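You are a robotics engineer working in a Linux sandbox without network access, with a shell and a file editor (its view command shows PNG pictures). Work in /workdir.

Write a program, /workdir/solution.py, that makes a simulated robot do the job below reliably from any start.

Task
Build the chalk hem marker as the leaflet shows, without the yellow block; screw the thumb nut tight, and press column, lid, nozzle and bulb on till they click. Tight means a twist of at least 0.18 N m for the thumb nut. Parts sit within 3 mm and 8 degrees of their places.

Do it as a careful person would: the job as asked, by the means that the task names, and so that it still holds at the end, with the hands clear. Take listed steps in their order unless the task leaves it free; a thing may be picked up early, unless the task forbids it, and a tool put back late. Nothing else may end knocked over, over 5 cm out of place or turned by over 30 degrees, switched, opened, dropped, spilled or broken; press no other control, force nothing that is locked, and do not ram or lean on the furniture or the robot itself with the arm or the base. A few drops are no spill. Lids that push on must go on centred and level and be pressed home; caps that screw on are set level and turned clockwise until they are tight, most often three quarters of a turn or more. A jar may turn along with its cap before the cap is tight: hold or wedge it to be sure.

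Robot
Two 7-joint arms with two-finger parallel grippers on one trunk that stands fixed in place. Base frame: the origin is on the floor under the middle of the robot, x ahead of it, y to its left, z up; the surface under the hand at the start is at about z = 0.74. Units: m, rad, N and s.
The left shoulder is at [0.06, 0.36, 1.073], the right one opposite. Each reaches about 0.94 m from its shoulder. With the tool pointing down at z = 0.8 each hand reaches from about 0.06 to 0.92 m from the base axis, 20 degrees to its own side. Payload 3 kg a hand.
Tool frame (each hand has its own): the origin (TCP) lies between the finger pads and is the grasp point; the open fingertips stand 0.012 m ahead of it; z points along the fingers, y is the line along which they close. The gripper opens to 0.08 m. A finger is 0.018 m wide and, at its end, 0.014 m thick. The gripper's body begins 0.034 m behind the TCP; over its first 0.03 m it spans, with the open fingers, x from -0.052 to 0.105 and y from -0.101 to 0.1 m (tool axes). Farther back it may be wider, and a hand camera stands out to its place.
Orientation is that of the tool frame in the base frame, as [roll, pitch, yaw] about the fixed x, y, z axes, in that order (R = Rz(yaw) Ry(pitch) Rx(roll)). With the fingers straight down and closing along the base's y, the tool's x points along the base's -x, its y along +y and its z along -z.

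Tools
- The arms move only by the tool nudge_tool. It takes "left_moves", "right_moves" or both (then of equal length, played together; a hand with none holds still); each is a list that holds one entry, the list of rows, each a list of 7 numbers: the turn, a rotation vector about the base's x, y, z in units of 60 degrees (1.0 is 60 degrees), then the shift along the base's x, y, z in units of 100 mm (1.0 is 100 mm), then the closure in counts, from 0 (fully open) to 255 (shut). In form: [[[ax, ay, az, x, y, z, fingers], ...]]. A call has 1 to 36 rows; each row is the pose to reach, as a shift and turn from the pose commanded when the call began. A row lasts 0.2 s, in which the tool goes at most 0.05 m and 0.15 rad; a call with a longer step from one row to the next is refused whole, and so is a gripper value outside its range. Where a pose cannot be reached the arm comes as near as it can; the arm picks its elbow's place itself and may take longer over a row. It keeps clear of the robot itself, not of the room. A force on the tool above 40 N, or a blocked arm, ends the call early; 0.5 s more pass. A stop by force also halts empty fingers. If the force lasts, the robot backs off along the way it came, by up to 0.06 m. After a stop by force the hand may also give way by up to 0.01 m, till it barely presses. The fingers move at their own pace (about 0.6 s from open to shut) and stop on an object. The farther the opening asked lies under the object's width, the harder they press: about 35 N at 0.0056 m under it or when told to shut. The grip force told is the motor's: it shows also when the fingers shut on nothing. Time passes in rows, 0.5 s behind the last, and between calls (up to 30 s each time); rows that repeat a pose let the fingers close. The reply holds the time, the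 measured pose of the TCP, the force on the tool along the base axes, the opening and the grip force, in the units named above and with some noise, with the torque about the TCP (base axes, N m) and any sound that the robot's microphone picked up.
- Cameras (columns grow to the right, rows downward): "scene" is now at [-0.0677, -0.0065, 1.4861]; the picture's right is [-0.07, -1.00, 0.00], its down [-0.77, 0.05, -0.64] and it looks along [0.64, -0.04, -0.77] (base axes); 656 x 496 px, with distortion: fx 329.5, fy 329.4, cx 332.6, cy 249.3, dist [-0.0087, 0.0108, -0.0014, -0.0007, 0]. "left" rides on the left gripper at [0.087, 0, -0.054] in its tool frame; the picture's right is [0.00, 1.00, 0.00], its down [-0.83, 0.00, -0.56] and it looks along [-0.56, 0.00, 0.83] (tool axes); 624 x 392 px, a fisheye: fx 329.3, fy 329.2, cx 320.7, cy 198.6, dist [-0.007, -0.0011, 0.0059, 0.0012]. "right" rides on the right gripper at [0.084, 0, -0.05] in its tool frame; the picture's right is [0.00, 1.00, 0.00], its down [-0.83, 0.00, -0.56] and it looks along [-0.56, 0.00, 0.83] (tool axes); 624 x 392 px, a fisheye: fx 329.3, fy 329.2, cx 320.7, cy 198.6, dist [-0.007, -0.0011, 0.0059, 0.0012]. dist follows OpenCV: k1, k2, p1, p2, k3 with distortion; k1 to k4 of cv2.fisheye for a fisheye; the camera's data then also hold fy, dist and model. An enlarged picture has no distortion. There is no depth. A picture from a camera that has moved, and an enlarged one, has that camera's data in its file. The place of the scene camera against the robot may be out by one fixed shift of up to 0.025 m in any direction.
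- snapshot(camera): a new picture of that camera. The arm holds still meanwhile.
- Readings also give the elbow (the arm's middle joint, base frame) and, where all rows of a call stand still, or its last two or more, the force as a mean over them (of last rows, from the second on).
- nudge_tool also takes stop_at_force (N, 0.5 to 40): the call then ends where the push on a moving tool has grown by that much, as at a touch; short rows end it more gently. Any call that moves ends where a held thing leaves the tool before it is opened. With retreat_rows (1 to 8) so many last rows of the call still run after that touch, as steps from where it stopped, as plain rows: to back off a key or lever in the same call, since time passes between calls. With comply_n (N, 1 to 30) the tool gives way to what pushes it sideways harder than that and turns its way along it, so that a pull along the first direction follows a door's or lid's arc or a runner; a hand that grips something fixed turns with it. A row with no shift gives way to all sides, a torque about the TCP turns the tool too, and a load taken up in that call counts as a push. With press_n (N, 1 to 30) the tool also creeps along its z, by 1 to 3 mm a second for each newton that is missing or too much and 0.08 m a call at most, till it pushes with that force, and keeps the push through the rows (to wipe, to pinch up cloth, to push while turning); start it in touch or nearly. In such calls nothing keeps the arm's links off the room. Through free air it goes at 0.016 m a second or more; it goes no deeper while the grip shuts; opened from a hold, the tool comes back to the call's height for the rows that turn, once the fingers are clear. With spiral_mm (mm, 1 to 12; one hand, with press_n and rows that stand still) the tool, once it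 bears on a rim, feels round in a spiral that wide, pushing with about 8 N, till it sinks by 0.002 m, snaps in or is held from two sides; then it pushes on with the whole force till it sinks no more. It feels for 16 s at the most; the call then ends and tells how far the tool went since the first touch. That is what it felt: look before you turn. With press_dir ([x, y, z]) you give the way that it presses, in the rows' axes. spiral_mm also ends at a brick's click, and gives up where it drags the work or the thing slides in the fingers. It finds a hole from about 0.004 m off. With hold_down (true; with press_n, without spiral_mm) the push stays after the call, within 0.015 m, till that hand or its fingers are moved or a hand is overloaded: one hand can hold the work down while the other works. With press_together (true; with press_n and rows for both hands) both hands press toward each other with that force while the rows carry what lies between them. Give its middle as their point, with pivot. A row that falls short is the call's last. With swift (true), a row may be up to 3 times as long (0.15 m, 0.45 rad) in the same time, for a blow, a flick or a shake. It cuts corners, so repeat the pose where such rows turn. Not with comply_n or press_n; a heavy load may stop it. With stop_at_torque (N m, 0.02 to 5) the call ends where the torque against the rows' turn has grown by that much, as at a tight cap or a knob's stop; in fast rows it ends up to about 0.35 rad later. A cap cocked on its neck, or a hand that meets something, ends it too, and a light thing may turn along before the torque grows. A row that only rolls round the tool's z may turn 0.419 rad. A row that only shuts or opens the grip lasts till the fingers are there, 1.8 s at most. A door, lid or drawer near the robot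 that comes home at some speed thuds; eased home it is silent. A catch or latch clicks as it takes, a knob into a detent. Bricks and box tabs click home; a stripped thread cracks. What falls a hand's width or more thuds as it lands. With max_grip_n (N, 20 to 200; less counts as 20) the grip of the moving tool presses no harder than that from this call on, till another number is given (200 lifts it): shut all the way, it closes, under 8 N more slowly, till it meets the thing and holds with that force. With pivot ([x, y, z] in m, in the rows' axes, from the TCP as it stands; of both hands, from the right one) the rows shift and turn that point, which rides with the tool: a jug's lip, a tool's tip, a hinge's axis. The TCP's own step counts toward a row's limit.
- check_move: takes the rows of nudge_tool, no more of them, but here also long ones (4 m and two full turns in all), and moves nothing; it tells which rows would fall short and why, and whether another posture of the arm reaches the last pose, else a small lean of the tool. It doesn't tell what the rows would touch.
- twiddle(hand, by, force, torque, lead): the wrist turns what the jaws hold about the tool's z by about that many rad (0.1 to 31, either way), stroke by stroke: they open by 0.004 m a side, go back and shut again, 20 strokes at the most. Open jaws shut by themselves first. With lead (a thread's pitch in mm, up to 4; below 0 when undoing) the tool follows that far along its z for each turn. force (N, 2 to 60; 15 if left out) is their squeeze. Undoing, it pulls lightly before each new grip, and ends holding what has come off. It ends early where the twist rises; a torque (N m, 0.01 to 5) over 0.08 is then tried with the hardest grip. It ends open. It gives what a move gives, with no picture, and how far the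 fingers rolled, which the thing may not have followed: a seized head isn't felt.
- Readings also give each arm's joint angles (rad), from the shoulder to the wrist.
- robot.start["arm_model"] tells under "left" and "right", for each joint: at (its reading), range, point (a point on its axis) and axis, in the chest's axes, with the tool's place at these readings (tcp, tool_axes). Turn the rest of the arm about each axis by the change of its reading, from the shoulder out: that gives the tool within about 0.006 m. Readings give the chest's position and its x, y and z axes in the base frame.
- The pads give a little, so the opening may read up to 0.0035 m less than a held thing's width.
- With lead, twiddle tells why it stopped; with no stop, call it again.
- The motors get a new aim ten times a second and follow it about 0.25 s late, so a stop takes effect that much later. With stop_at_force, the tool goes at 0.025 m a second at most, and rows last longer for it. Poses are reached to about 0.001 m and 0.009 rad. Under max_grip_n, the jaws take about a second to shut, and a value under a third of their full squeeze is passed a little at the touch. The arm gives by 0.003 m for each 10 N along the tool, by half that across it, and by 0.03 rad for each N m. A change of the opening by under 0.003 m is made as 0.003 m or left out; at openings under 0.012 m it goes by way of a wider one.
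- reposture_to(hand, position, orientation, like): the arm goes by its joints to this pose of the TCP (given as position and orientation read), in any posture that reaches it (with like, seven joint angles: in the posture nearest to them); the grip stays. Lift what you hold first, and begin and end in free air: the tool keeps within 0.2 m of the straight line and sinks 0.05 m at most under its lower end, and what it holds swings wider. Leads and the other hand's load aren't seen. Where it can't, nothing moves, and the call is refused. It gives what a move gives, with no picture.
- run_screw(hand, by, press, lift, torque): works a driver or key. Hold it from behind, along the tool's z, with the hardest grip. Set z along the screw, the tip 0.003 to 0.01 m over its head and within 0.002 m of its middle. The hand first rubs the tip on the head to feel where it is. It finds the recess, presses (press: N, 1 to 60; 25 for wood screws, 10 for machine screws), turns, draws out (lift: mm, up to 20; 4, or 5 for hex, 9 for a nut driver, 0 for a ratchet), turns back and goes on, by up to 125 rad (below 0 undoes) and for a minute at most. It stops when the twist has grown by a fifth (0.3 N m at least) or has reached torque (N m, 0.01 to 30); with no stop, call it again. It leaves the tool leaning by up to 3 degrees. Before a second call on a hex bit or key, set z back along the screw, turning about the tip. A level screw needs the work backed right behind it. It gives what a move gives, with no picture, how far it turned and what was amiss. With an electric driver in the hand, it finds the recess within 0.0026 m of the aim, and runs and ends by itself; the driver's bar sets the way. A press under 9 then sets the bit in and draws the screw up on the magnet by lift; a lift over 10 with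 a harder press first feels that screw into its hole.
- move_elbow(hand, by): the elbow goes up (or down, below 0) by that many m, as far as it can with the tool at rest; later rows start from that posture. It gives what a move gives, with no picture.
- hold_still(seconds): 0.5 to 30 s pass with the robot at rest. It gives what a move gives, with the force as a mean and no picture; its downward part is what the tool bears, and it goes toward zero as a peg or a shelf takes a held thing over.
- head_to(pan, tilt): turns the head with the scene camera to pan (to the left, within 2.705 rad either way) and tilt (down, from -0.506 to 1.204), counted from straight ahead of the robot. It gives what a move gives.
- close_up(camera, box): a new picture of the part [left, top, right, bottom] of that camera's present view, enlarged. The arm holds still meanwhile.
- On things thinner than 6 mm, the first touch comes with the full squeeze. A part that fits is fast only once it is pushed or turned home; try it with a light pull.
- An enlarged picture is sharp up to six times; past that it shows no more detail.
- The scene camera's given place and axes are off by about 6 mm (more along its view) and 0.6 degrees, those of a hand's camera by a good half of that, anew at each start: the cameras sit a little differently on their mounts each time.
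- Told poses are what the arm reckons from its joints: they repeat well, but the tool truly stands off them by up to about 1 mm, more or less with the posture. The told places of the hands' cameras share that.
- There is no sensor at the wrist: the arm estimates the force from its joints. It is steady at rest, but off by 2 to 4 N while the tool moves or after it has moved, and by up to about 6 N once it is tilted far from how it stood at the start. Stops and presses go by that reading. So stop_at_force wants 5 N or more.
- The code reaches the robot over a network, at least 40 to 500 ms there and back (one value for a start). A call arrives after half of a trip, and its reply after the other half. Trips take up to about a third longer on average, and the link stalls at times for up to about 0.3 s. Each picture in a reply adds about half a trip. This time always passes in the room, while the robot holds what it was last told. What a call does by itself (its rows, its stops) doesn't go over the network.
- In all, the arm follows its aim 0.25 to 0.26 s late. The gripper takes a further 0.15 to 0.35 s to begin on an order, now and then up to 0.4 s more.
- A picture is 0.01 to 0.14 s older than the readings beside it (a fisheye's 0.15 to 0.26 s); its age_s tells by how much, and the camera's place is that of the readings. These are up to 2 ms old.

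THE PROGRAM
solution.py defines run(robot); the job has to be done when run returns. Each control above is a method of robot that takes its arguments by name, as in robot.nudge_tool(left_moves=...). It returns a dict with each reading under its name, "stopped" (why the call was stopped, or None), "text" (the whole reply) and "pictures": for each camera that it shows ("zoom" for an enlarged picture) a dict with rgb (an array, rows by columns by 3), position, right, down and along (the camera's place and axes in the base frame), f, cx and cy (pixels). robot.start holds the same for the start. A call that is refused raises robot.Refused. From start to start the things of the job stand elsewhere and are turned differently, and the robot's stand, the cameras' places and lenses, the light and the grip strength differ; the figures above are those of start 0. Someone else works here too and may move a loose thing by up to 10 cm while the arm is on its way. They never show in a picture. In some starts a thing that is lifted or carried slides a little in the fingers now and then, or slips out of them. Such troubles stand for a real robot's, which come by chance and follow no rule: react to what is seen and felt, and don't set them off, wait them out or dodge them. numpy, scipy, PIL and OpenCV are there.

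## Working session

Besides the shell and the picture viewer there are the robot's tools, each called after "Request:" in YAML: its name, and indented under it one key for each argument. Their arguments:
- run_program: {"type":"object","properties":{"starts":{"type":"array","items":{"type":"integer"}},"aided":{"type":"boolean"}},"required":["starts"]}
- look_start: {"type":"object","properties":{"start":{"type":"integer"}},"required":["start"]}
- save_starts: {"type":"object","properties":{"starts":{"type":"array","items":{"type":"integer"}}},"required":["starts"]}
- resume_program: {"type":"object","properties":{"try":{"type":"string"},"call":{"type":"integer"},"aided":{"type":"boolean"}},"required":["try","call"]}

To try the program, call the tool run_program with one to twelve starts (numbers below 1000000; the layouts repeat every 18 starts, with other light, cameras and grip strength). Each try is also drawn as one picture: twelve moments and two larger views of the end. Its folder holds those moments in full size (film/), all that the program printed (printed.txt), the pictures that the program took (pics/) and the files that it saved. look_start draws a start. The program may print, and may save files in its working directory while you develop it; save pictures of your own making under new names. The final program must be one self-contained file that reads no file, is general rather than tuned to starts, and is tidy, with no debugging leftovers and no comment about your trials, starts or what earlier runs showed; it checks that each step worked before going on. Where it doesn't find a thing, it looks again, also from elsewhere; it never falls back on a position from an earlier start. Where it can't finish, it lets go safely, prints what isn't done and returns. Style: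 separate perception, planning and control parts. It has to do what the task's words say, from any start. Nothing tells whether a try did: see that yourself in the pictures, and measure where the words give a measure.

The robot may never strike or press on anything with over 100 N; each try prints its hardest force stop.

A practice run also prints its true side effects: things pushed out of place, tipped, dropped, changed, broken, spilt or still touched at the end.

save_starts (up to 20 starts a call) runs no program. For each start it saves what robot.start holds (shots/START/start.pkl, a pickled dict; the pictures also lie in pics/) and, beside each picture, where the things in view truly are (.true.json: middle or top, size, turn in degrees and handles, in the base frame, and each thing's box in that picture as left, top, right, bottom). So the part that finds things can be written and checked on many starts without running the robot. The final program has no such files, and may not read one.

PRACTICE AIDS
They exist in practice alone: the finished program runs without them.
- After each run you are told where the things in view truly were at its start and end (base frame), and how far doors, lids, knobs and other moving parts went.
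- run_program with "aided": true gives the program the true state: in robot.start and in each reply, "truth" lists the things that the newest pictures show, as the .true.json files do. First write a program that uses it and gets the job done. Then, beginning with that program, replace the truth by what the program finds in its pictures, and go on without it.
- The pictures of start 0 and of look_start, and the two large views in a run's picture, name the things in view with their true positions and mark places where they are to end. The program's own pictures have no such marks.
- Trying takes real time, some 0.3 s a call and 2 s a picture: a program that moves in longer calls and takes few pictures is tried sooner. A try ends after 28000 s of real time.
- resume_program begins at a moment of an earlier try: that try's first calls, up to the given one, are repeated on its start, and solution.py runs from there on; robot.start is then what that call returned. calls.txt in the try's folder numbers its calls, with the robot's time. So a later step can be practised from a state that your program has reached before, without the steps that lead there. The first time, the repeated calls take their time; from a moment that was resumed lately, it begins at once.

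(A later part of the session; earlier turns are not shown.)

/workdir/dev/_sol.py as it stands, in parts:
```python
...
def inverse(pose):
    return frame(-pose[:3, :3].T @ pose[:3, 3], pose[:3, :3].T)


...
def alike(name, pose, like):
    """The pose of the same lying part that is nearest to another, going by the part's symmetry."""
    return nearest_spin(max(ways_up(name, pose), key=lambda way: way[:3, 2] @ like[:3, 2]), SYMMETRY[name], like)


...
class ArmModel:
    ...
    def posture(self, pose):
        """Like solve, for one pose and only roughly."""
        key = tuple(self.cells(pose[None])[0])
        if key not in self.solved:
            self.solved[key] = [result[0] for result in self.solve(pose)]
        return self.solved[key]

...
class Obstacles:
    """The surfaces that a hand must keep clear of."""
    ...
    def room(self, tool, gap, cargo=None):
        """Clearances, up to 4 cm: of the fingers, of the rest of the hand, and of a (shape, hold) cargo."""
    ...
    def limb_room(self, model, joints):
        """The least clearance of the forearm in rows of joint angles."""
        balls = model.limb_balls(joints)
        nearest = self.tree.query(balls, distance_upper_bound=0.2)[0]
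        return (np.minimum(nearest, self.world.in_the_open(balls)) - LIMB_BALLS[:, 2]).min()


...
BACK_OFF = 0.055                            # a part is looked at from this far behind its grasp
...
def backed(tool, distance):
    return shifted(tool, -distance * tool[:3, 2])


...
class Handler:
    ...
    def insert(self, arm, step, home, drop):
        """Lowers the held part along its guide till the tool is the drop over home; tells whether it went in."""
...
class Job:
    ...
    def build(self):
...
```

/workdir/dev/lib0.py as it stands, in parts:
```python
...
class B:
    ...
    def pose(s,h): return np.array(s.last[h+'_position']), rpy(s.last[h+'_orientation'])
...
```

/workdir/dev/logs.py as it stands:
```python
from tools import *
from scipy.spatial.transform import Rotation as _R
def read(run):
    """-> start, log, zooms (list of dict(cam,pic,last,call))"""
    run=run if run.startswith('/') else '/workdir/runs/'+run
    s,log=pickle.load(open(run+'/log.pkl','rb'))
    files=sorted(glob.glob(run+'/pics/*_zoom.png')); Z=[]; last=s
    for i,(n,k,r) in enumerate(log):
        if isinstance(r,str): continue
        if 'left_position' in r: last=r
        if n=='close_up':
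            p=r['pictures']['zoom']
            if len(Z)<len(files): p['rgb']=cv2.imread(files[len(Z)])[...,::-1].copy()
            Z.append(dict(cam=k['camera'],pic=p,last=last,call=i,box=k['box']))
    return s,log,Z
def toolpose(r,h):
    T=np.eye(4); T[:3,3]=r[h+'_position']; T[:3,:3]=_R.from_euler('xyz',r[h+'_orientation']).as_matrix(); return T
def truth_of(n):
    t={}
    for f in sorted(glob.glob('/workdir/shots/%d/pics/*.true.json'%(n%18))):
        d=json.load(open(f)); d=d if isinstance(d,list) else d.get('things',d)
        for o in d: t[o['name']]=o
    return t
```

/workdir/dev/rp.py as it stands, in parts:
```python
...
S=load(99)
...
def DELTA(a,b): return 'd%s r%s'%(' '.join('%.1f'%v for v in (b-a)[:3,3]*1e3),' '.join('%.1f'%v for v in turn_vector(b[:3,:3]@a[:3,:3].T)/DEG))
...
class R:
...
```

```bash
cd /workdir && cat src/60_grasp.py
```

```text
# =============================================================================
# Planning: grips and transfers
# =============================================================================


BACK_OFF = 0.055                            # a part is looked at from this far behind its grasp
HOVER = 0.016                               # and held this far over its guide while that is looked at
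RELEASE = 7 * MM                            # the fingers open by this much to let go
GOOD_ENOUGH, STOP_OVER = 3.0, 1.0           # costs: of a transfer that needs no better, and of setting a part down
CROSSING = 0.24                             # how far a hand goes over to the other hand's side


@dataclass
class Grip:
    tool: np.ndarray        # the tool's pose in the part's frame
    width: float
    cost: float
    give: float             # by how much less than the width the shut fingers may be apart


@dataclass
class Transfer:
    """One pick and one put: the tool's pose at the part, and the part's pose where it is let go."""
    hand: str
    grip: Grip
    pick: np.ndarray
    opening: float
    goal: np.ndarray
    final: bool
    cost: float


LEANS = sorted({sign * lean for lean in (0, 12, 22, 33, 45, 56, 68, 80, 90, 112, 135, 158) for sign in (1, -1)} | {180})


def fits_the_hand(points, width):
    """Whether a part, given by its points in the tool's frame, is clear of the palm and the nearly shut fingers."""
    return (box_distances(finger_boxes(width + 3 * MM), points).min() > 0
            and box_distances(HAND_BODY, points).min() > 4 * MM)


@functools.lru_cache(None)
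def grips_of(name):
    """The ways to hold a part: pinches, leans about the closing axis, and places of the pads."""
    step, shape, grips = STEP_OF[name], SHAPES[name], []
    for pinch, side, lean in itertools.product(step.pinches, (0, 180) if step.symmetry == 1 else (0,), LEANS):
        middle, half = (pinch.high + pinch.low) / 2, (pinch.high - pinch.low) / 2
        faces = frame(middle * MM * Z, turn((side + pinch.spin) * DEG * Z) @ turn(pinch.tip * DEG * X))
        patch = np.array([(x, 0, z) for x in np.linspace(-1, 1, 9) * pinch.breadth for z in np.arange(0.25 - half, half, 0.5)])
        rotation = turn(lean * DEG * Y) @ DOWN
        backs = (0,) if not lean else (0, 3, 6) if not pinch.breadth else (0, 3, 6, 9) if half > 4 else (0, 3, 6, 8, 10)
        for depth, back in itertools.product(np.arange(-4, min(2 * half + 4, 20), 2 if half < 12 else 3), backs):
            tool = frame((half - depth) * MM * Z - (PAD_MIDDLE + back * MM) * rotation[:, 2], rotation)
            on_pad = np.abs(carry(inverse(tool), patch * MM) - PAD_MIDDLE * Z).max(1) < PAD_HALF - 0.5 * MM
            contact = on_pad.mean() * 2 * half * max(pinch.breadth * MM / PAD_HALF, 1)
            if contact < min(4.5, 0.8 * half) or not fits_the_hand(carry(inverse(faces @ tool), shape.points), pinch.width * MM):
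                continue
            cost = 1.5 * ramp(contact, 12, 3) ** 2 + 0.006 * abs(lean) + 0.03 * back + 0.01 * depth + 1.0 * bool(pinch.tip)
            grips.append(Grip(faces @ tool, pinch.width * MM, cost, (16 if name in SOFT else 3) * MM))
    return grips


def pinch_at(points, normals, spot):
    """The two y at which pads that close along y at a spot (x, z) meet a part, and how askew (rad) they do; or None."""
    covered = np.abs(points[:, ::2] - spot).max(1) < PAD_HALF - 1.5 * MM
    if covered.sum() < 12:
        return None
    points, normals = points[covered], normals[covered]
    low, high = points[:, 1].min(), points[:, 1].max()
    near, far = points[:, 1] < low + 0.7 * MM, points[:, 1] > high - 0.7 * MM
    offset = np.linalg.norm(points[near, None, ::2] - points[far, ::2], axis=2).min()
    facing = np.clip(min(-normals[near, 1].min(), normals[far, 1].max()), -1, 1)
    askew = max(np.arccos(facing), 2 * np.arctan2(offset, high - low))
    return (low, high, askew) if askew < 33 * DEG and high - low < OPEN - 0.012 else None


def rough_grips(name, pose):
    """Grips that do to lift a part as it lies: on any two places of it that face each other."""
    shape, grips = SHAPES[name], []
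    centre = shape.points.mean(0)
    spots = np.array(list(itertools.product((0, -8, 8, -18, 18), (0, -3, -6, -9)))) * MM
    for angles in itertools.product(range(0, 360, 12), range(-30, 31, 15), range(-60, 61, 15)):
        rotation = pose[:3, :3].T @ Rotation.from_euler("ZXY", angles, degrees=True).as_matrix() @ DOWN
        points, normals = (shape.points - centre) @ rotation, shape.point_normals @ rotation
        for spot in spots:
            if pinch := pinch_at(points, normals, spot):
                low, high, askew = pinch
                tcp, width = np.array([spot[0], (low + high) / 2, spot[1] - PAD_MIDDLE]), high - low
                if fits_the_hand(points - tcp, width):
                    cost = 4 * askew + 40 * np.linalg.norm(spot)
                    grips.append(Grip(frame(centre + rotation @ tcp, rotation), width, cost, 0.5 * width))
    return grips


def posture_costs(model, tools, world, widths):
    """A first, cheap rating of many tool poses for one arm; infinite where they are out of the question."""
    slant = np.arccos(np.clip(-tools[:, 2, 2], -1, 1))
    side = np.sign(model.shoulder[1])
    costs = np.where((slant < 92 * DEG) & (side * tools[:, 1, 3] > -CROSSING), 0.8 * slant ** 2, np.inf)
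    index = np.flatnonzero(np.isfinite(costs))
    if not len(index):
        return costs
    tips = np.repeat(box_corners(finger_boxes(0)[:2]).reshape(1, -1, 3), len(index), 0)
    tips[:, :, 1] += np.repeat([1, -1], 8) * widths[index, None] / 2
    body = np.r_[box_corners(HAND_BODY).reshape(-1, 3), carry(CAMERA_PLACE, box_corners(CAMERA_BOX)[0])]
    for corners, margin in ((tips, 1.2 * MM), (body[None], 5 * MM)):
        corners = corners @ tools[index, :3, :3].transpose(0, 2, 1) + tools[index, None, :3, 3]
        costs[index[world.in_the_open(corners).min(1) < margin]] = np.inf
    index = np.flatnonzero(np.isfinite(costs))
    _, first, group = np.unique(model.cells(tools[index]), axis=0, return_index=True, return_inverse=True)
    if len(first):
        comfort = model.solve(tools[index[first]])[1][group.ravel()]
        costs[index] += np.where(comfort < 0, np.inf, 1.0 * ramp(comfort, 0.35, 0) ** 2)
    return costs + 1.0 * ramp(side * tools[:, 1, 3], -0.05, -CROSSING) + 1.5 * model.distrust(tools)


class End:
    """One end of a transfer: for each arm and grip, the best of the alike poses of the part there."""

    def __init__(self, models, world, grips, parts, check):
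        """parts[g] holds the part's poses to choose from for grip g; check rates a tool pose in full."""
        self.models, self.check, self.grips, self.parts = models, check, grips, parts
        self.tools = parts @ np.array([grip.tool for grip in self.grips])[:, None]
        widths = np.repeat([grip.width for grip in self.grips], parts.shape[1])
        self.bounds = {hand: posture_costs(model, self.tools.reshape(-1, 4, 4), world, widths).reshape(parts.shape[:2])
                       for hand, model in models.items()}

    def penalise(self, costs):
        """Adds a cost to each of the part's poses."""
        self.bounds = {hand: bounds + costs for hand, bounds in self.bounds.items()}

    def best(self, hand, g, limit):
        """(cost, tool, part, opening) of the best choice that costs less than the limit, or None."""
        found = None
        for k in np.argsort(self.bounds[hand][g]):
            bound = self.bounds[hand][g, k]
            if not bound < limit:
                break
            cost, opening = self.check(self.models[hand], self.tools[g, k], self.grips[g])
            if bound + cost < limit:
                limit, found = bound + cost, (bound + cost, self.tools[g, k], self.parts[g, k], opening)
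        return found

    def possible(self):
        return any(self.best(hand, g, 6.0) for hand, bounds in self.bounds.items() for g in np.argsort(bounds.min(1)))


def way_cost(model, obstacles, tools, opening, finger_margin=1.2 * MM):
    """The cost of how near the hand comes to things at these poses; infinite if too near or out of reach."""
    fingers = body = 0.04
    for tool in tools:
        fingers, body = np.minimum((fingers, body), obstacles.room(tool, opening)[:2])
        if fingers < finger_margin or body < 1.5 * MM:
            return np.inf
    joints, comfort = map(np.array, zip(model.posture(tools[0]), model.posture(tools[-1])))
    limb = obstacles.limb_room(model, joints)
    if comfort.min() < 0 or limb < 15 * MM:
        return np.inf
    return 0.5 * ramp(fingers, 4 * MM, 1 * MM) + 0.7 * ramp(body, 20 * MM, 2 * MM) ** 2 + ramp(limb, 45 * MM, 15 * MM)


def backed(tool, distance):
    return shifted(tool, -distance * tool[:3, 2])


def pick_cost(obstacles, model, tool, grip):
    """The cost of going in to a grasp, and the widest opening for which there is room."""
    for penalty, spare in ((0, 16 * MM), (0.25, 10 * MM), (0.8, 6 * MM)):
        cost = way_cost(model, obstacles, [backed(tool, d) for d in (0, 0.015, 0.035, BACK_OFF)], grip.width + spare)
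        if np.isfinite(cost):
            return cost + penalty, grip.width + spare
    return np.inf, None


def pick_end(models, world, name, pose, grips=None):
    """Taking a part at a pose: by the given grips, or by its usual ones from any side that is alike."""
    ways = [way for way in ways_up(name, pose) if way[2, 2] > -0.7 or way is pose]
    parts = pose[None] if grips else np.concatenate([way @ spins(STEP_OF[name].symmetry) for way in ways])
    grips = grips or grips_of(name)
    return End(models, world, grips, np.repeat(parts[None], len(grips), 0), functools.partial(pick_cost, Obstacles(world, [name])))


def seat_end(models, world, name):
    step, obstacles = STEP_OF[name], Obstacles(world, [name])
    seat = seat_of(step, world)
    up, mouth = seat[:3, 2], carry(seat, step.entry * MM * Z)
    screens = world.bodies([name, step.on])

    def check(model, tool, grip):
        lifts = np.linspace(0, (mouth - carry(tool, inverse(grip.tool)[:3, 3]))[2] + HOVER, 4)
        cost = way_cost(model, obstacles, [shifted(tool, lift * up) for lift in lifts], grip.width + RELEASE, 0.8 * MM)
        if np.isfinite(cost):
            eye = carry(shifted(tool, lifts[-1] * up), CAMERA_PLACE[:3, 3])
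            cost += 1.0 * hidden(eye, mouth[None], screens)[0]
        return cost, grip.width + RELEASE

    parts = np.concatenate([shifted(seat, drop * MM * up) @ spins(step.symmetry) for drop in step.drops])
    end = End(models, world, grips_of(name), np.repeat(parts[None], len(grips_of(name)), 0), check)
    end.penalise(0.8 * (np.arange(len(parts)) >= step.symmetry))
    return end


def table_end(models, world, name, rests, leeway, grips=None):
    """Setting a part down at one of the resting poses, or up to leeway off them about the closing axis."""
    shape, obstacles = SHAPES[name], Obstacles(world, [name])
    offs = sorted({0, leeway, -leeway}, key=abs)

    @functools.lru_cache(None)
    def choices(axis):
        poses = [turned(rest, turn(off * rest[:3, :3] @ axis), carry(rest, shape.middle)) for off in offs for rest in rests]
        return [world.rested(shape, pose) for pose in poses]

    def check(model, tool, grip):
        opening = min(grip.width + 2 * RELEASE, OPEN)
        return way_cost(model, obstacles, [tool, backed(tool, 0.025), backed(tool, BACK_OFF)], opening), opening

    grips = grips or grips_of(name)
    end = End(models, world, grips, np.array([choices(tuple(grip.tool[:3, 1].round(3))) for grip in grips]), check)
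    end.penalise(0.8 * np.repeat(offs, len(rests)).astype(bool))
    return end


def least_cost(pick, put):
    """What a transfer between two ends costs at the least."""
    own = np.array([grip.cost for grip in pick.grips])
    return min((own + pick.bounds[hand].min(1) + put.bounds[hand].min(1)).min() for hand in pick.bounds)


def join(pick, put, final, favoured=None, limit=8.0):
    """The cheapest transfer between two ends that costs less than the limit, or None."""
    options = [(grip.cost + 0.15 * (hand != favoured) + pick.bounds[hand][g].min() + put.bounds[hand][g].min(), hand, g)
               for hand in pick.bounds for g, grip in enumerate(pick.grips)]
    best = None
    for bound, hand, g in sorted(options):
        if not bound < limit - 0.1:
            break
        own = pick.grips[g].cost + 0.15 * (hand != favoured)
        there = put.best(hand, g, limit - own - pick.bounds[hand][g].min())
        here = there and pick.best(hand, g, limit - own - there[0])
        if here:
            limit = own + here[0] + there[0]
            best = Transfer(hand, pick.grips[g], here[1], here[3], there[2], final, limit)
    return best


def free_spots(world, name, bodies, count=4):
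    """Places on the board with room for a part and a hand among the bodies, the best first."""
    grid = np.array([(x, y, 0) for x in np.arange(-0.12, 0.121, 0.02) for y in np.arange(-0.34, 0.341, 0.02)])
    spots = carry(world.board, grid)
    points = np.concatenate([carry(pose, shape.points[::5]) for shape, pose in bodies])
    height = points[:, 2] - world.board[2, 3]
    room = np.minimum(cKDTree(points[:, :2]).query(spots[:, :2])[0] - SHAPES[name].radius,
                      cKDTree(points[height > 0.045, :2]).query(spots[:, :2])[0] - 0.08 if height.max() > 0.045 else 1)
    worth = np.minimum(room, 0.07) - 0.1 * np.abs(spots[:, 0] - 0.5) - 0.1 * np.maximum(np.abs(spots[:, 1]) - 0.17, 0)
    worth -= 0.03 * np.linalg.norm(spots - world.middle(name), axis=1)
    chosen = []
    for k in np.argsort(-worth):
        if room[k] > 0.012 and all(np.linalg.norm(spots[k] - other) > 0.09 for other in chosen):
            chosen.append(spots[k])
    return chosen[:count]


def adapted(transfer, model, world, name):
    """The same transfer for the part's corrected pose, or None if it no longer suits."""
    was = transfer.pick @ inverse(transfer.grip.tool)
    pose = alike(name, world.poses[name], was)
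    if angle_between(pose[:3, 2], was[:3, 2]) > 15 * DEG:
        return None
    obstacles = Obstacles(world, [name])
    for rise in (0, 1 * MM, 2 * MM):
        pick = shifted(pose @ transfer.grip.tool, rise * Z)
        cost, opening = pick_cost(obstacles, model, pick, transfer.grip)
        if np.isfinite(cost):
            return replace(transfer, pick=pick, opening=opening, grip=replace(transfer.grip, tool=inverse(pose) @ pick))
    return None


def rests_at(world, name, spot, rotation, count=12):
    """Poses in which a part rests at a spot, in so many steps of yaw."""
    shape = SHAPES[name]
    rest = world.rested(shape, frame(spot - rotation @ shape.middle, rotation))
    return [turned(rest, spin[:3, :3], spot) for spin in spins(count)]


def stand_end(models, world, name, spot):
    """Standing a part upright at a spot."""
    return table_end(models, world, name, rests_at(world, name, spot, np.eye(3)), STEP_OF[name].righting * DEG)


def plan_transfer(models, world, name, favoured=None):
    """The next transfer of a part: to its seat, else to stand it up on the board, else to lay it down afresh."""
    pick, seat = pick_end(models, world, name, world.poses[name]), seat_end(models, world, name)
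    best = join(pick, seat, True, favoured)
    if best and best.cost < GOOD_ENOUGH:
        return best
    if not pick.possible():
        return best or plan_rescue(models, world, name, favoured)
    least = best.cost if best else np.inf
    for spot in free_spots(world, name, world.bodies([name])) if name not in SOFT else []:
        first = join(pick, stand_end(models, world, name, spot), False, favoured)
        if first:
            upright = world.rested(SHAPES[name], level(first.goal))
            second = join(pick_end(models, world, name, upright), seat, True, first.hand)
            if second and first.cost + second.cost + STOP_OVER < least:
                best, least = first, first.cost + second.cost + STOP_OVER
        if least < 2 * GOOD_ENOUGH and best is first:
            break
    if best and least < 3 * GOOD_ENOUGH:
        return best
    return plan_afresh(models, world, name, favoured) or best or plan_rescue(models, world, name, favoured)


def plan_afresh(models, world, name, favoured=None):
    """A transfer that lays a part down at a place and in a way from which it can go on when its turn comes."""
    later, symmetry = at_turn_of(name, world), STEP_OF[name].symmetry
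    pick = pick_end(models, world, name, world.poses[name])
    spots = free_spots(world, name, world.bodies([name]) + later.bodies([name]))
    onward = [seat_end(models, later, name)] + [stand_end(models, later, name, spot) for spot in spots[:1]
                                                if name not in SOFT]
    now = settled(name, world.poses[name])[:3, :3]
    others = {tuple(rotation[2].round(2)): rotation for rotation in attitudes(name) if rotation[2] @ now[2] < 0.97}
    for rotation, spot in itertools.product([now, *others.values()], spots):
        rests = rests_at(world, name, spot, rotation, 8)
        picks = [pick_end(models, later, name, rest) for rest in rests]
        for k in np.argsort([min(least_cost(again, end) for end in onward) for again in picks]):
            if any(join(picks[k], end, True, limit=6.5) for end in onward):
                leeway = STEP_OF[name].righting if rotation[2, 2] > 0.99 else 15 if rotation is now else 30
                put = table_end(models, world, name, list(rests[k] @ spins(symmetry)), leeway * DEG)
                first = join(pick, put, False, favoured)
                if first:
                    return first
    return None


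def plan_rescue(models, world, name, favoured=None):
    """A transfer by a rough grip, which only gets a part out into the open."""
    pose = world.poses[name]
    grips = rough_grips(name, pose)
    if grips:
        pick = pick_end(models, world, name, pose, grips)
        ways = [(grip.cost + way[0], g) for g, grip in enumerate(grips) for hand in HANDS
                for way in [pick.best(hand, g, 6.0)] if way]
        grips = [grips[g] for _, g in sorted(ways)[:30]]
    for spot in free_spots(world, name, world.bodies([name])) if grips else []:
        put = table_end(models, world, name, rests_at(world, name, spot, settled(name, pose)[:3, :3]), 0, grips)
        transfer = join(pick_end(models, world, name, pose, grips), put, False, favoured, 12.0)
        if transfer:
            return transfer
    return None


def at_turn_of(name, world):
    """The world as it will be when the steps before a part's are done."""
    later = world.without([])
    for step in itertools.takewhile(lambda step: step.name != name, STEPS):
        if step.name not in world.built:
            later.poses[step.name] = seat_of(step, later)
    return later


def will_be_shut_in(models, world, name):
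    """Whether a loose part can be taken now, and will be out of reach behind the marker when its turn comes."""
    if name not in world.poses or np.linalg.norm(world.middle(name) - world.middle("base")) > 0.3:
        return False
    now, then = (pick_end(models, state, name, world.poses[name]) for state in (world, at_turn_of(name, world)))
    return not then.possible() and now.possible()
```

```bash
cd /workdir && cat src/90_job.py && cat src/55_route.py && cat dev/t48.py dev/rp.py
```

```text
# =============================================================================
# The job
# =============================================================================

TRIES = 8       # how often a piece of work is begun anew


class Job:
    def __init__(self, robot):
        self.rig = Rig(robot)
        self.world = self.rig.world
        self.lookout = Lookout(self.rig)
        self.handler = Handler(self.rig, self.lookout)

    def build(self):
        self.persist(self.lookout.survey, self.rig.park)
        for step in STEPS:
            self.bring_out(step)
        for step in STEPS:
            self.do(step)
        for step in self.persist(self.lookout.review, self.lookout.refresh):
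            self.world.built.remove(step.name)
            del self.world.poses[step.name]
            self.do(step, troubled=True)

    def persist(self, work, recover, troubled=False):
        """Gives what the work gives; after trouble it recovers and begins anew."""
        for attempt in range(TRIES):
            try:
                if troubled or attempt:
                    recover()
                return work()
            except Trouble as trouble:
                NOTE("TROUBLE", trouble)
                if attempt == TRIES - 1:
                    raise
                print(f"Looking again: {trouble}.")

    def bring_out(self, step):
        """Lays a step's part in the open if the marker would come to stand in the way to it."""
        def work():
            if will_be_shut_in(self.rig.models, self.world, step.name):
                self.transfer(step, plan_afresh)

        self.persist(work, self.take_stock)

    def do(self, step, troubled=False):
        def work():
            for _ in range(4):
                if step.name not in self.world.built:
                    self.transfer(step, plan_transfer)
            if step.name not in self.world.built:
                raise Trouble(f"the {step.name} does not come to lie so that it can be fitted")

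        self.persist(work, functools.partial(self.recover, step), troubled)

    def transfer(self, step, plan):
        """Takes a step's part, and fits it or sets it down for a better grip."""
        transfer = self.handler.approach(step.name, plan)
        arm = self.rig.arms[transfer.hand]
        self.handler.grasp(arm, step.name, transfer)
        if transfer.final:
            self.handler.fit(arm, step, transfer)
            self.handler.finish(arm, step)
        else:
            self.handler.set_down(arm, step.name, transfer.goal)

    def take_stock(self):
        self.handler.put_back()
        self.lookout.refresh()

    def recover(self, step):
        """Empties the hands and looks at everything anew; a part that has got to its place is finished there."""
        self.take_stock()
        if step.name not in self.world.poses or step.name in self.world.doubtful:
            arm, seated = self.lookout.look_at_guide(step)
            if seated:
                self.handler.finish(arm, step)

    def wind_up(self):
        """Empties the hands, takes them out of the way, and tells what is not done."""
        for chore in (self.handler.put_back, self.handler.let_go, self.rig.park):
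            try:
                chore()
            except Trouble as trouble:
                print(f"While clearing the hands: {trouble}.")
        missing = [step.name for step in STEPS if step.name not in self.world.built]
        loose = [step.name for step in STEPS if step.fixing != "rests" and step.name not in self.handler.fast]
        for fault, names in (("not fitted", missing), ("not made fast", [name for name in loose if name not in missing])):
            if names:
                print(f"Not done; {fault}: {', '.join(names)}.")
        if not missing and not loose:
            print("The hem marker is built.")


def run(robot):
    job = Job(robot)
    try:
        job.build()
    except Trouble as trouble:
        print(f"Giving up: {trouble}.")
    finally:
        job.wind_up()
# =============================================================================
# Planning: routes and viewpoints
# =============================================================================

DOWN = np.diag([-1.0, 1.0, -1.0])     # the tool pointing down, its camera toward the robot
ROW_SHIFT, ROW_TURN = 0.045, 0.14     # the longest steps of a row
CARRY_SHIFT = 0.032                   # and with a part in the hand


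def between(start, goal, shares, roll=None):
    """Poses on the straight way from start to goal; roll is the turn about the tool's z on the way."""
    lean = turn_vector(swing(start[:3, 2], goal[:3, 2]))
    if roll is None:
        roll = short_roll(start, goal)
    return [frame(start[:3, 3] + s * (goal[:3, 3] - start[:3, 3]), turn(s * lean) @ start[:3, :3] @ turn(s * roll * Z))
            for s in shares]


def short_roll(start, goal):
    rest = (swing(start[:3, 2], goal[:3, 2]) @ start[:3, :3]).T @ goal[:3, :3]
    return np.arctan2(rest[1, 0], rest[0, 0])


def straight(start, goal, step=ROW_SHIFT):
    """Rows from start to goal."""
    angle = np.hypot(angle_between(start[:3, 2], goal[:3, 2]), short_roll(start, goal))
    rows = int(np.ceil(max(np.linalg.norm(goal[:3, 3] - start[:3, 3]) / step, angle / ROW_TURN - 0.03, 1e-6)))
    return between(start, goal, np.arange(1, rows + 1) / rows)


def eased(start, rows):
    """The rows with the first and the last at half speed."""
    first = between(start, rows[0], [0.5]) + rows
    return first[:-1] + between(first[-2], first[-1], [0.5, 1])


def plan_route(model, joints, start, goal, obstacles, gap, cargo=None):
    """Rows that take the tool up, across and down to the goal clear of everything, or None.

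    A part is carried slowly and no higher than need be, so that it would not fall far.
    """
    bearings = [np.arctan2(*(pose[:2, 3] - model.shoulder[:2])[::-1]) for pose in (start, goal)]
    wanted = model.roll_sign * (model.solve(goal)[0][0, 6] - joints[6]) - (bearings[1] - bearings[0])
    roll = short_roll(start, goal)
    roll += 2 * np.pi * np.round((wanted - roll) / (2 * np.pi))
    angle = np.hypot(roll, angle_between(start[:3, 2], goal[:3, 2]))
    distance = np.linalg.norm((goal - start)[:2, 3])
    ends = min(min(obstacles.room(pose, gap, cargo)) for pose in (start, goal))
    margin = min(0.018 if cargo else 0.028, max(0.8 * ends, 0.3 * (distance + 0.1 * angle)))
    step, lowest = CARRY_SHIFT if cargo else ROW_SHIFT, min(start[2, 3], goal[2, 3])

    def clear(pose, least):
        return min(obstacles.room(pose, gap, cargo)) >= least

    def lifted(pose, height):
        return shifted(pose, (height - pose[2, 3]) * Z)

    def righted(pose, share):
        return turned(pose, turn(share * turn_vector(swing(pose[:3, 2], unit(0.15 * X - Z)))), pose[:3, 3])

    for detour, rise, righting in ((0, 0, 0), (0, 0, 1), (0, 0.05, 1), (0.4, 0, 0), (0.4, 0.08, 1), (0.7, 0.15, 1)):
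        bow = detour * (np.r_[model.shoulder[:2] + (0.42, 0), 0] - (start + goal)[:3, 3] / 2) * (1, 1, 0)
        length = distance + np.pi * np.linalg.norm(bow)
        shares = np.linspace(0, 1, int(np.ceil(max(length / (0.8 * step), angle / ROW_TURN, 1))) + 1)
        track = [righted(shifted(pose, swell * bow), righting * min(1.5 * swell, 1))
                 for swell, pose in zip(np.sin(np.pi * shares), between(start, goal, shares, roll))]
        levels = [(lowest if cargo else pose[2, 3]) + rise + np.arange(0, 0.3, 0.01) for pose in track]
        floors = np.array([next((z for z in heights if clear(lifted(pose, z), margin)), heights[-1])
                           for pose, heights in zip(track, levels)])
        floors[[0, -1]] = np.maximum(floors[[0, -1]], (start[2, 3], goal[2, 3]))
        heights = (floors - (1.2 if cargo else 0.6) * max(length, 0.1 * angle) * np.abs(shares[:, None] - shares)).max(1)
        corners = [start] + [lifted(pose, z) for pose, z in zip(track, heights)] + [goal]
        rows = [row for a, b in zip(corners, corners[1:]) if not np.allclose(a, b, atol=1e-4) for row in straight(a, b, step)]
        rows = eased(start, rows or [goal])
        if all(clear(row, min(0.7 * ends, 4 * MM)) for row in rows):
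            solved, comfort = model.solve(rows)
            if comfort.min() > -0.1 and obstacles.limb_room(model, solved) > 8 * MM:
                return rows
    return None


def plan_view(model, mount, tool, target, distance, obstacles, bodies, gap, avoid=(), slant=34 * DEG, margin=0.025):
    """A tool pose from which the hand's camera sees the target, or None.

    The view is about slant off the vertical, and comes from another side than the directions to avoid.
    """
    poses, costs = [], []
    for yaw, pitch, stretch in itertools.product(np.arange(0, 360, 20) * DEG, np.array([-25, -12, 0, 12, 25]) * DEG,
                                                 (1.0, 1.3, 1.7)):
        rotation = turn(yaw * Z) @ turn(pitch * Y) @ DOWN
        along = rotation @ mount[:3, 2]
        pose = frame(target - distance * stretch * along - rotation @ mount[:3, 3], rotation)
        crowding = sum(ramp(angle_between(along, other), 50 * DEG, 0) for other in avoid)
        way = np.linalg.norm(pose[:3, 3] - tool[:3, 3]) + 0.1 * abs(short_roll(tool, pose))
        poses.append(pose)
        costs.append(way + 0.5 * abs(angle_between(along, -Z) - slant) + 0.6 * (stretch - 1) + 1.5 * crowding)
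    joints, comfort = model.solve(poses)
    for k in np.argsort(np.array(costs) + 0.8 * ramp(comfort, 0.6, 0.1) + model.distrust(np.array(poses))):
        if comfort[k] < 0.1 or min(*obstacles.room(poses[k], gap), obstacles.limb_room(model, joints[k])) < margin:
            continue
        if not hidden(carry(poses[k], mount[:3, 3]), target[None], bodies)[0]:
            return poses[k]
    return None


def plan_sight(model, mount, hover, spots, obstacles, bodies, gap, cargo):
    """The pose near a hovering one from which the hand's camera best sees some spots, past what the hand holds."""
    back, side = unit(np.cross(Z, hover[:3, 1])), hover[:3, 1]
    options = []
    for x, y, z in itertools.product((12, 30, 55, 0), (0, 30, -30, 60, -60), (0, 20)):
        shift = (x * back + y * side + z * Z) * MM
        pose = shifted(hover, shift)
        camera = pose @ mount
        local = carry(inverse(camera), spots)
        unseen = hidden(camera[:3, 3], spots, bodies + hand_bodies(pose, gap) + [(cargo[0], pose @ cargo[1])]) \
            | np.any(np.abs(local[:, :2]) > local[:, 2:] * (1.1, 0.75), 1)
        options.append((np.linalg.norm(shift - 8 * MM * back) + 0.15 * unseen.mean(), pose))
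    for _, pose in sorted(options, key=lambda option: option[0]):
        if min(obstacles.room(pose, gap, cargo)) > 4 * MM and model.posture(pose)[1] > 0:
            return pose
    return hover


def plan_upright(model, tool, position, obstacles, gap):
    """A pose with the fingers straight down at a position, rolled like the tool as far as there is room; or None."""
    poses = np.array([frame(position, turn(yaw * DEG * Z) @ DOWN) for yaw in range(0, 360, 15)])
    comfort = model.solve(poses)[1]
    for k in np.argsort([abs(short_roll(tool, pose)) for pose in poses] + 3 * ramp(comfort, 0.3, 0)):
        if comfort[k] > 0 and min(obstacles.room(poses[k], gap)) > 1 * MM:
            return poses[k]
    return None


import sys; sys.path.insert(0,'dev')
from rp import *
r=R(sys.argv[1]); stop=int(sys.argv[2]); job=Job(r)
_ad=S.adapted
def ad(tr,model,w,name):
    out=_ad(tr,model,w,name)
    was=tr.pick@inverse(tr.grip.tool); pose=alike(name,w.poses[name],was); ob=Obstacles(w,[name]); p=pose@tr.grip.tool
    print(r.i,name,'ok' if out else 'NONE','doubt',name in w.doubtful,DELTA(was,pose),'| pick',DELTA(tr.pick,p),'room',(np.array(ob.room(tr.pick,tr.grip.width+.006)[:2])*1e3).round(1),(np.array(ob.room(p,tr.grip.width+.006)[:2])*1e3).round(1),'comfort %.2f %.2f'%(model.posture(tr.pick)[1],model.posture(p)[1]))
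    if r.i>=stop: raise SystemExit
    return out
S.adapted=ad
job.build()
"""Replay robot: R(run) gives back the logged replies."""
from logs import *
import os
S=load(99)
import _sol as S
from _sol import *
np.set_printoptions(linewidth=200,legacy='1.25',suppress=True)
def DELTA(a,b): return 'd%s r%s'%(' '.join('%.1f'%v for v in (b-a)[:3,3]*1e3),' '.join('%.1f'%v for v in turn_vector(b[:3,:3]@a[:3,:3].T)/DEG))
S.NOTE=lambda *a:None; S.DRAW=lambda *a:None; S.DELTA=DELTA; S.EXTRA=lambda *a:None
class Diverged(Exception): pass
class R:
    Refused=KeyError
    def __init__(s,run):
        run='/workdir/runs/'+run
        s.start,s.log=pickle.load(open(run+'/log.pkl','rb')); s.files=sorted(glob.glob(run+'/pics/*_zoom.png')); s.i=0; s.p=0
    def __getattr__(s,name):
        def g(**k):
            n,kk,r=s.log[s.i]; s.i+=1
            if n!=name: raise Diverged((s.i,n,name))
            if n=='close_up':
                r=dict(r); r['pictures']={'zoom':dict(r['pictures']['zoom'],rgb=cv2.imread(s.files[s.p])[...,::-1].copy())}; s.p+=1
            return r
        return g
```

```bash
cd /workdir && export OMP_NUM_THREADS=1 OPENBLAS_NUM_THREADS=1 && cat > dev/t48.py <<'EOF'
import sys; sys.path.insert(0,'dev')
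from rp import *
r=R(sys.argv[1]); stop=int(sys.argv[2]); job=Job(r)
_ad=S.adapted
def det(model,ob,p,w):
    tools=[backed(p,d) for d in (0,.015,.035,BACK_OFF)]
    rooms=np.array([ob.room(t,w)[:2] for t in tools]).min(0)*1e3
    j,c=map(np.array,zip(model.posture(tools[0]),model.posture(tools[-1])))
    return 'room %s comfort %s limb %.1f'%(rooms.round(1),c.round(2),ob.limb_room(model,j)*1e3)
def ad(tr,model,w,name):
    out=_ad(tr,model,w,name)
    was=tr.pick@inverse(tr.grip.tool); pose=alike(name,w.poses[name],was); ob=Obstacles(w,[name]); p=pose@tr.grip.tool
    print(r.i,name,'ok' if out else 'NONE','doubt',name in w.doubtful,DELTA(was,pose),'| pick',DELTA(tr.pick,p),'\n    was',det(model,ob,tr.pick,tr.grip.width+.006),'\n    now',det(model,ob,p,tr.grip.width+.006))
    if r.i>=stop: raise SystemExit
    return out
S.adapted=ad
job.build()
EOF
timeout 500 python3 dev/t48.py 022_start38 79 2>&1 | tail -40
```

```text
23 column ok doubt False d0.8 -1.0 -0.0 r-0.0 -0.1 -1.3 | pick d0.6 -1.0 -0.0 r-0.0 -0.1 -1.3 
    was room [40. 40.] comfort [0.6  0.59] limb 246.0 
    now room [40. 40.] comfort [0.6  0.59] limb 246.0
Looking again: the part slipped out of the right hand.
45 column NONE doubt True d2.7 -0.3 2.8 r-0.5 4.3 2.4 | pick d2.5 3.7 -4.5 r-0.5 4.3 2.4 
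    was room [ 6.6 33.6] comfort [0.33 0.24] limb 172.5 
    now room [ 1.8 30. ] comfort [ 0.01 -1.  ] limb 177.1
52 column NONE doubt True d5.6 0.5 -0.0 r-0.5 -0.0 -0.5 | pick d5.6 -0.3 0.0 r-0.5 -0.0 -0.5 
    was room [ 2.7 26.4] comfort [0.14 0.14] limb 174.1 
    now room [ 6.4 27.6] comfort [ 0.16 -0.  ] limb 175.2
59 column NONE doubt False d-0.2 1.0 1.8 r-0.2 1.7 0.1 | pick d-0.4 1.2 -1.1 r-0.2 1.7 0.1 
    was room [ 5.7 29.4] comfort [0.31 0.15] limb 171.0 
    now room [ 4.6 28.5] comfort [ 0.12 -1.  ] limb 180.4
62 column ok doubt True d5.1 -0.5 -0.4 r0.5 -0.6 -0.1 | pick d5.2 -0.6 0.5 r0.5 -0.6 -0.1 
    was room [ 5.  28.7] comfort [0.15 0.11] limb 173.8 
    now room [ 7.  31.6] comfort [0.15 0.03] limb 178.7
68 column NONE doubt False d-0.1 0.7 1.8 r-0.1 1.7 0.2 | pick d-0.3 1.0 -1.1 r-0.1 1.7 0.2 
    was room [ 5.4 29. ] comfort [0.31 0.15] limb 171.0 
    now room [ 4.2 28.3] comfort [ 0.12 -1.  ] limb 180.4
Looking again: the column does not keep still.
79 column ok doubt False d0.2 -0.3 -2.8 r-0.1 -1.9 -0.0 | pick d0.2 -0.4 0.0 r-0.1 -1.9 -0.0 
    was room [ 4.6 28.5] comfort [0.15 0.11] limb 173.8 
    now room [ 4.6 28.1] comfort [0.15 0.15] limb 175.1
```

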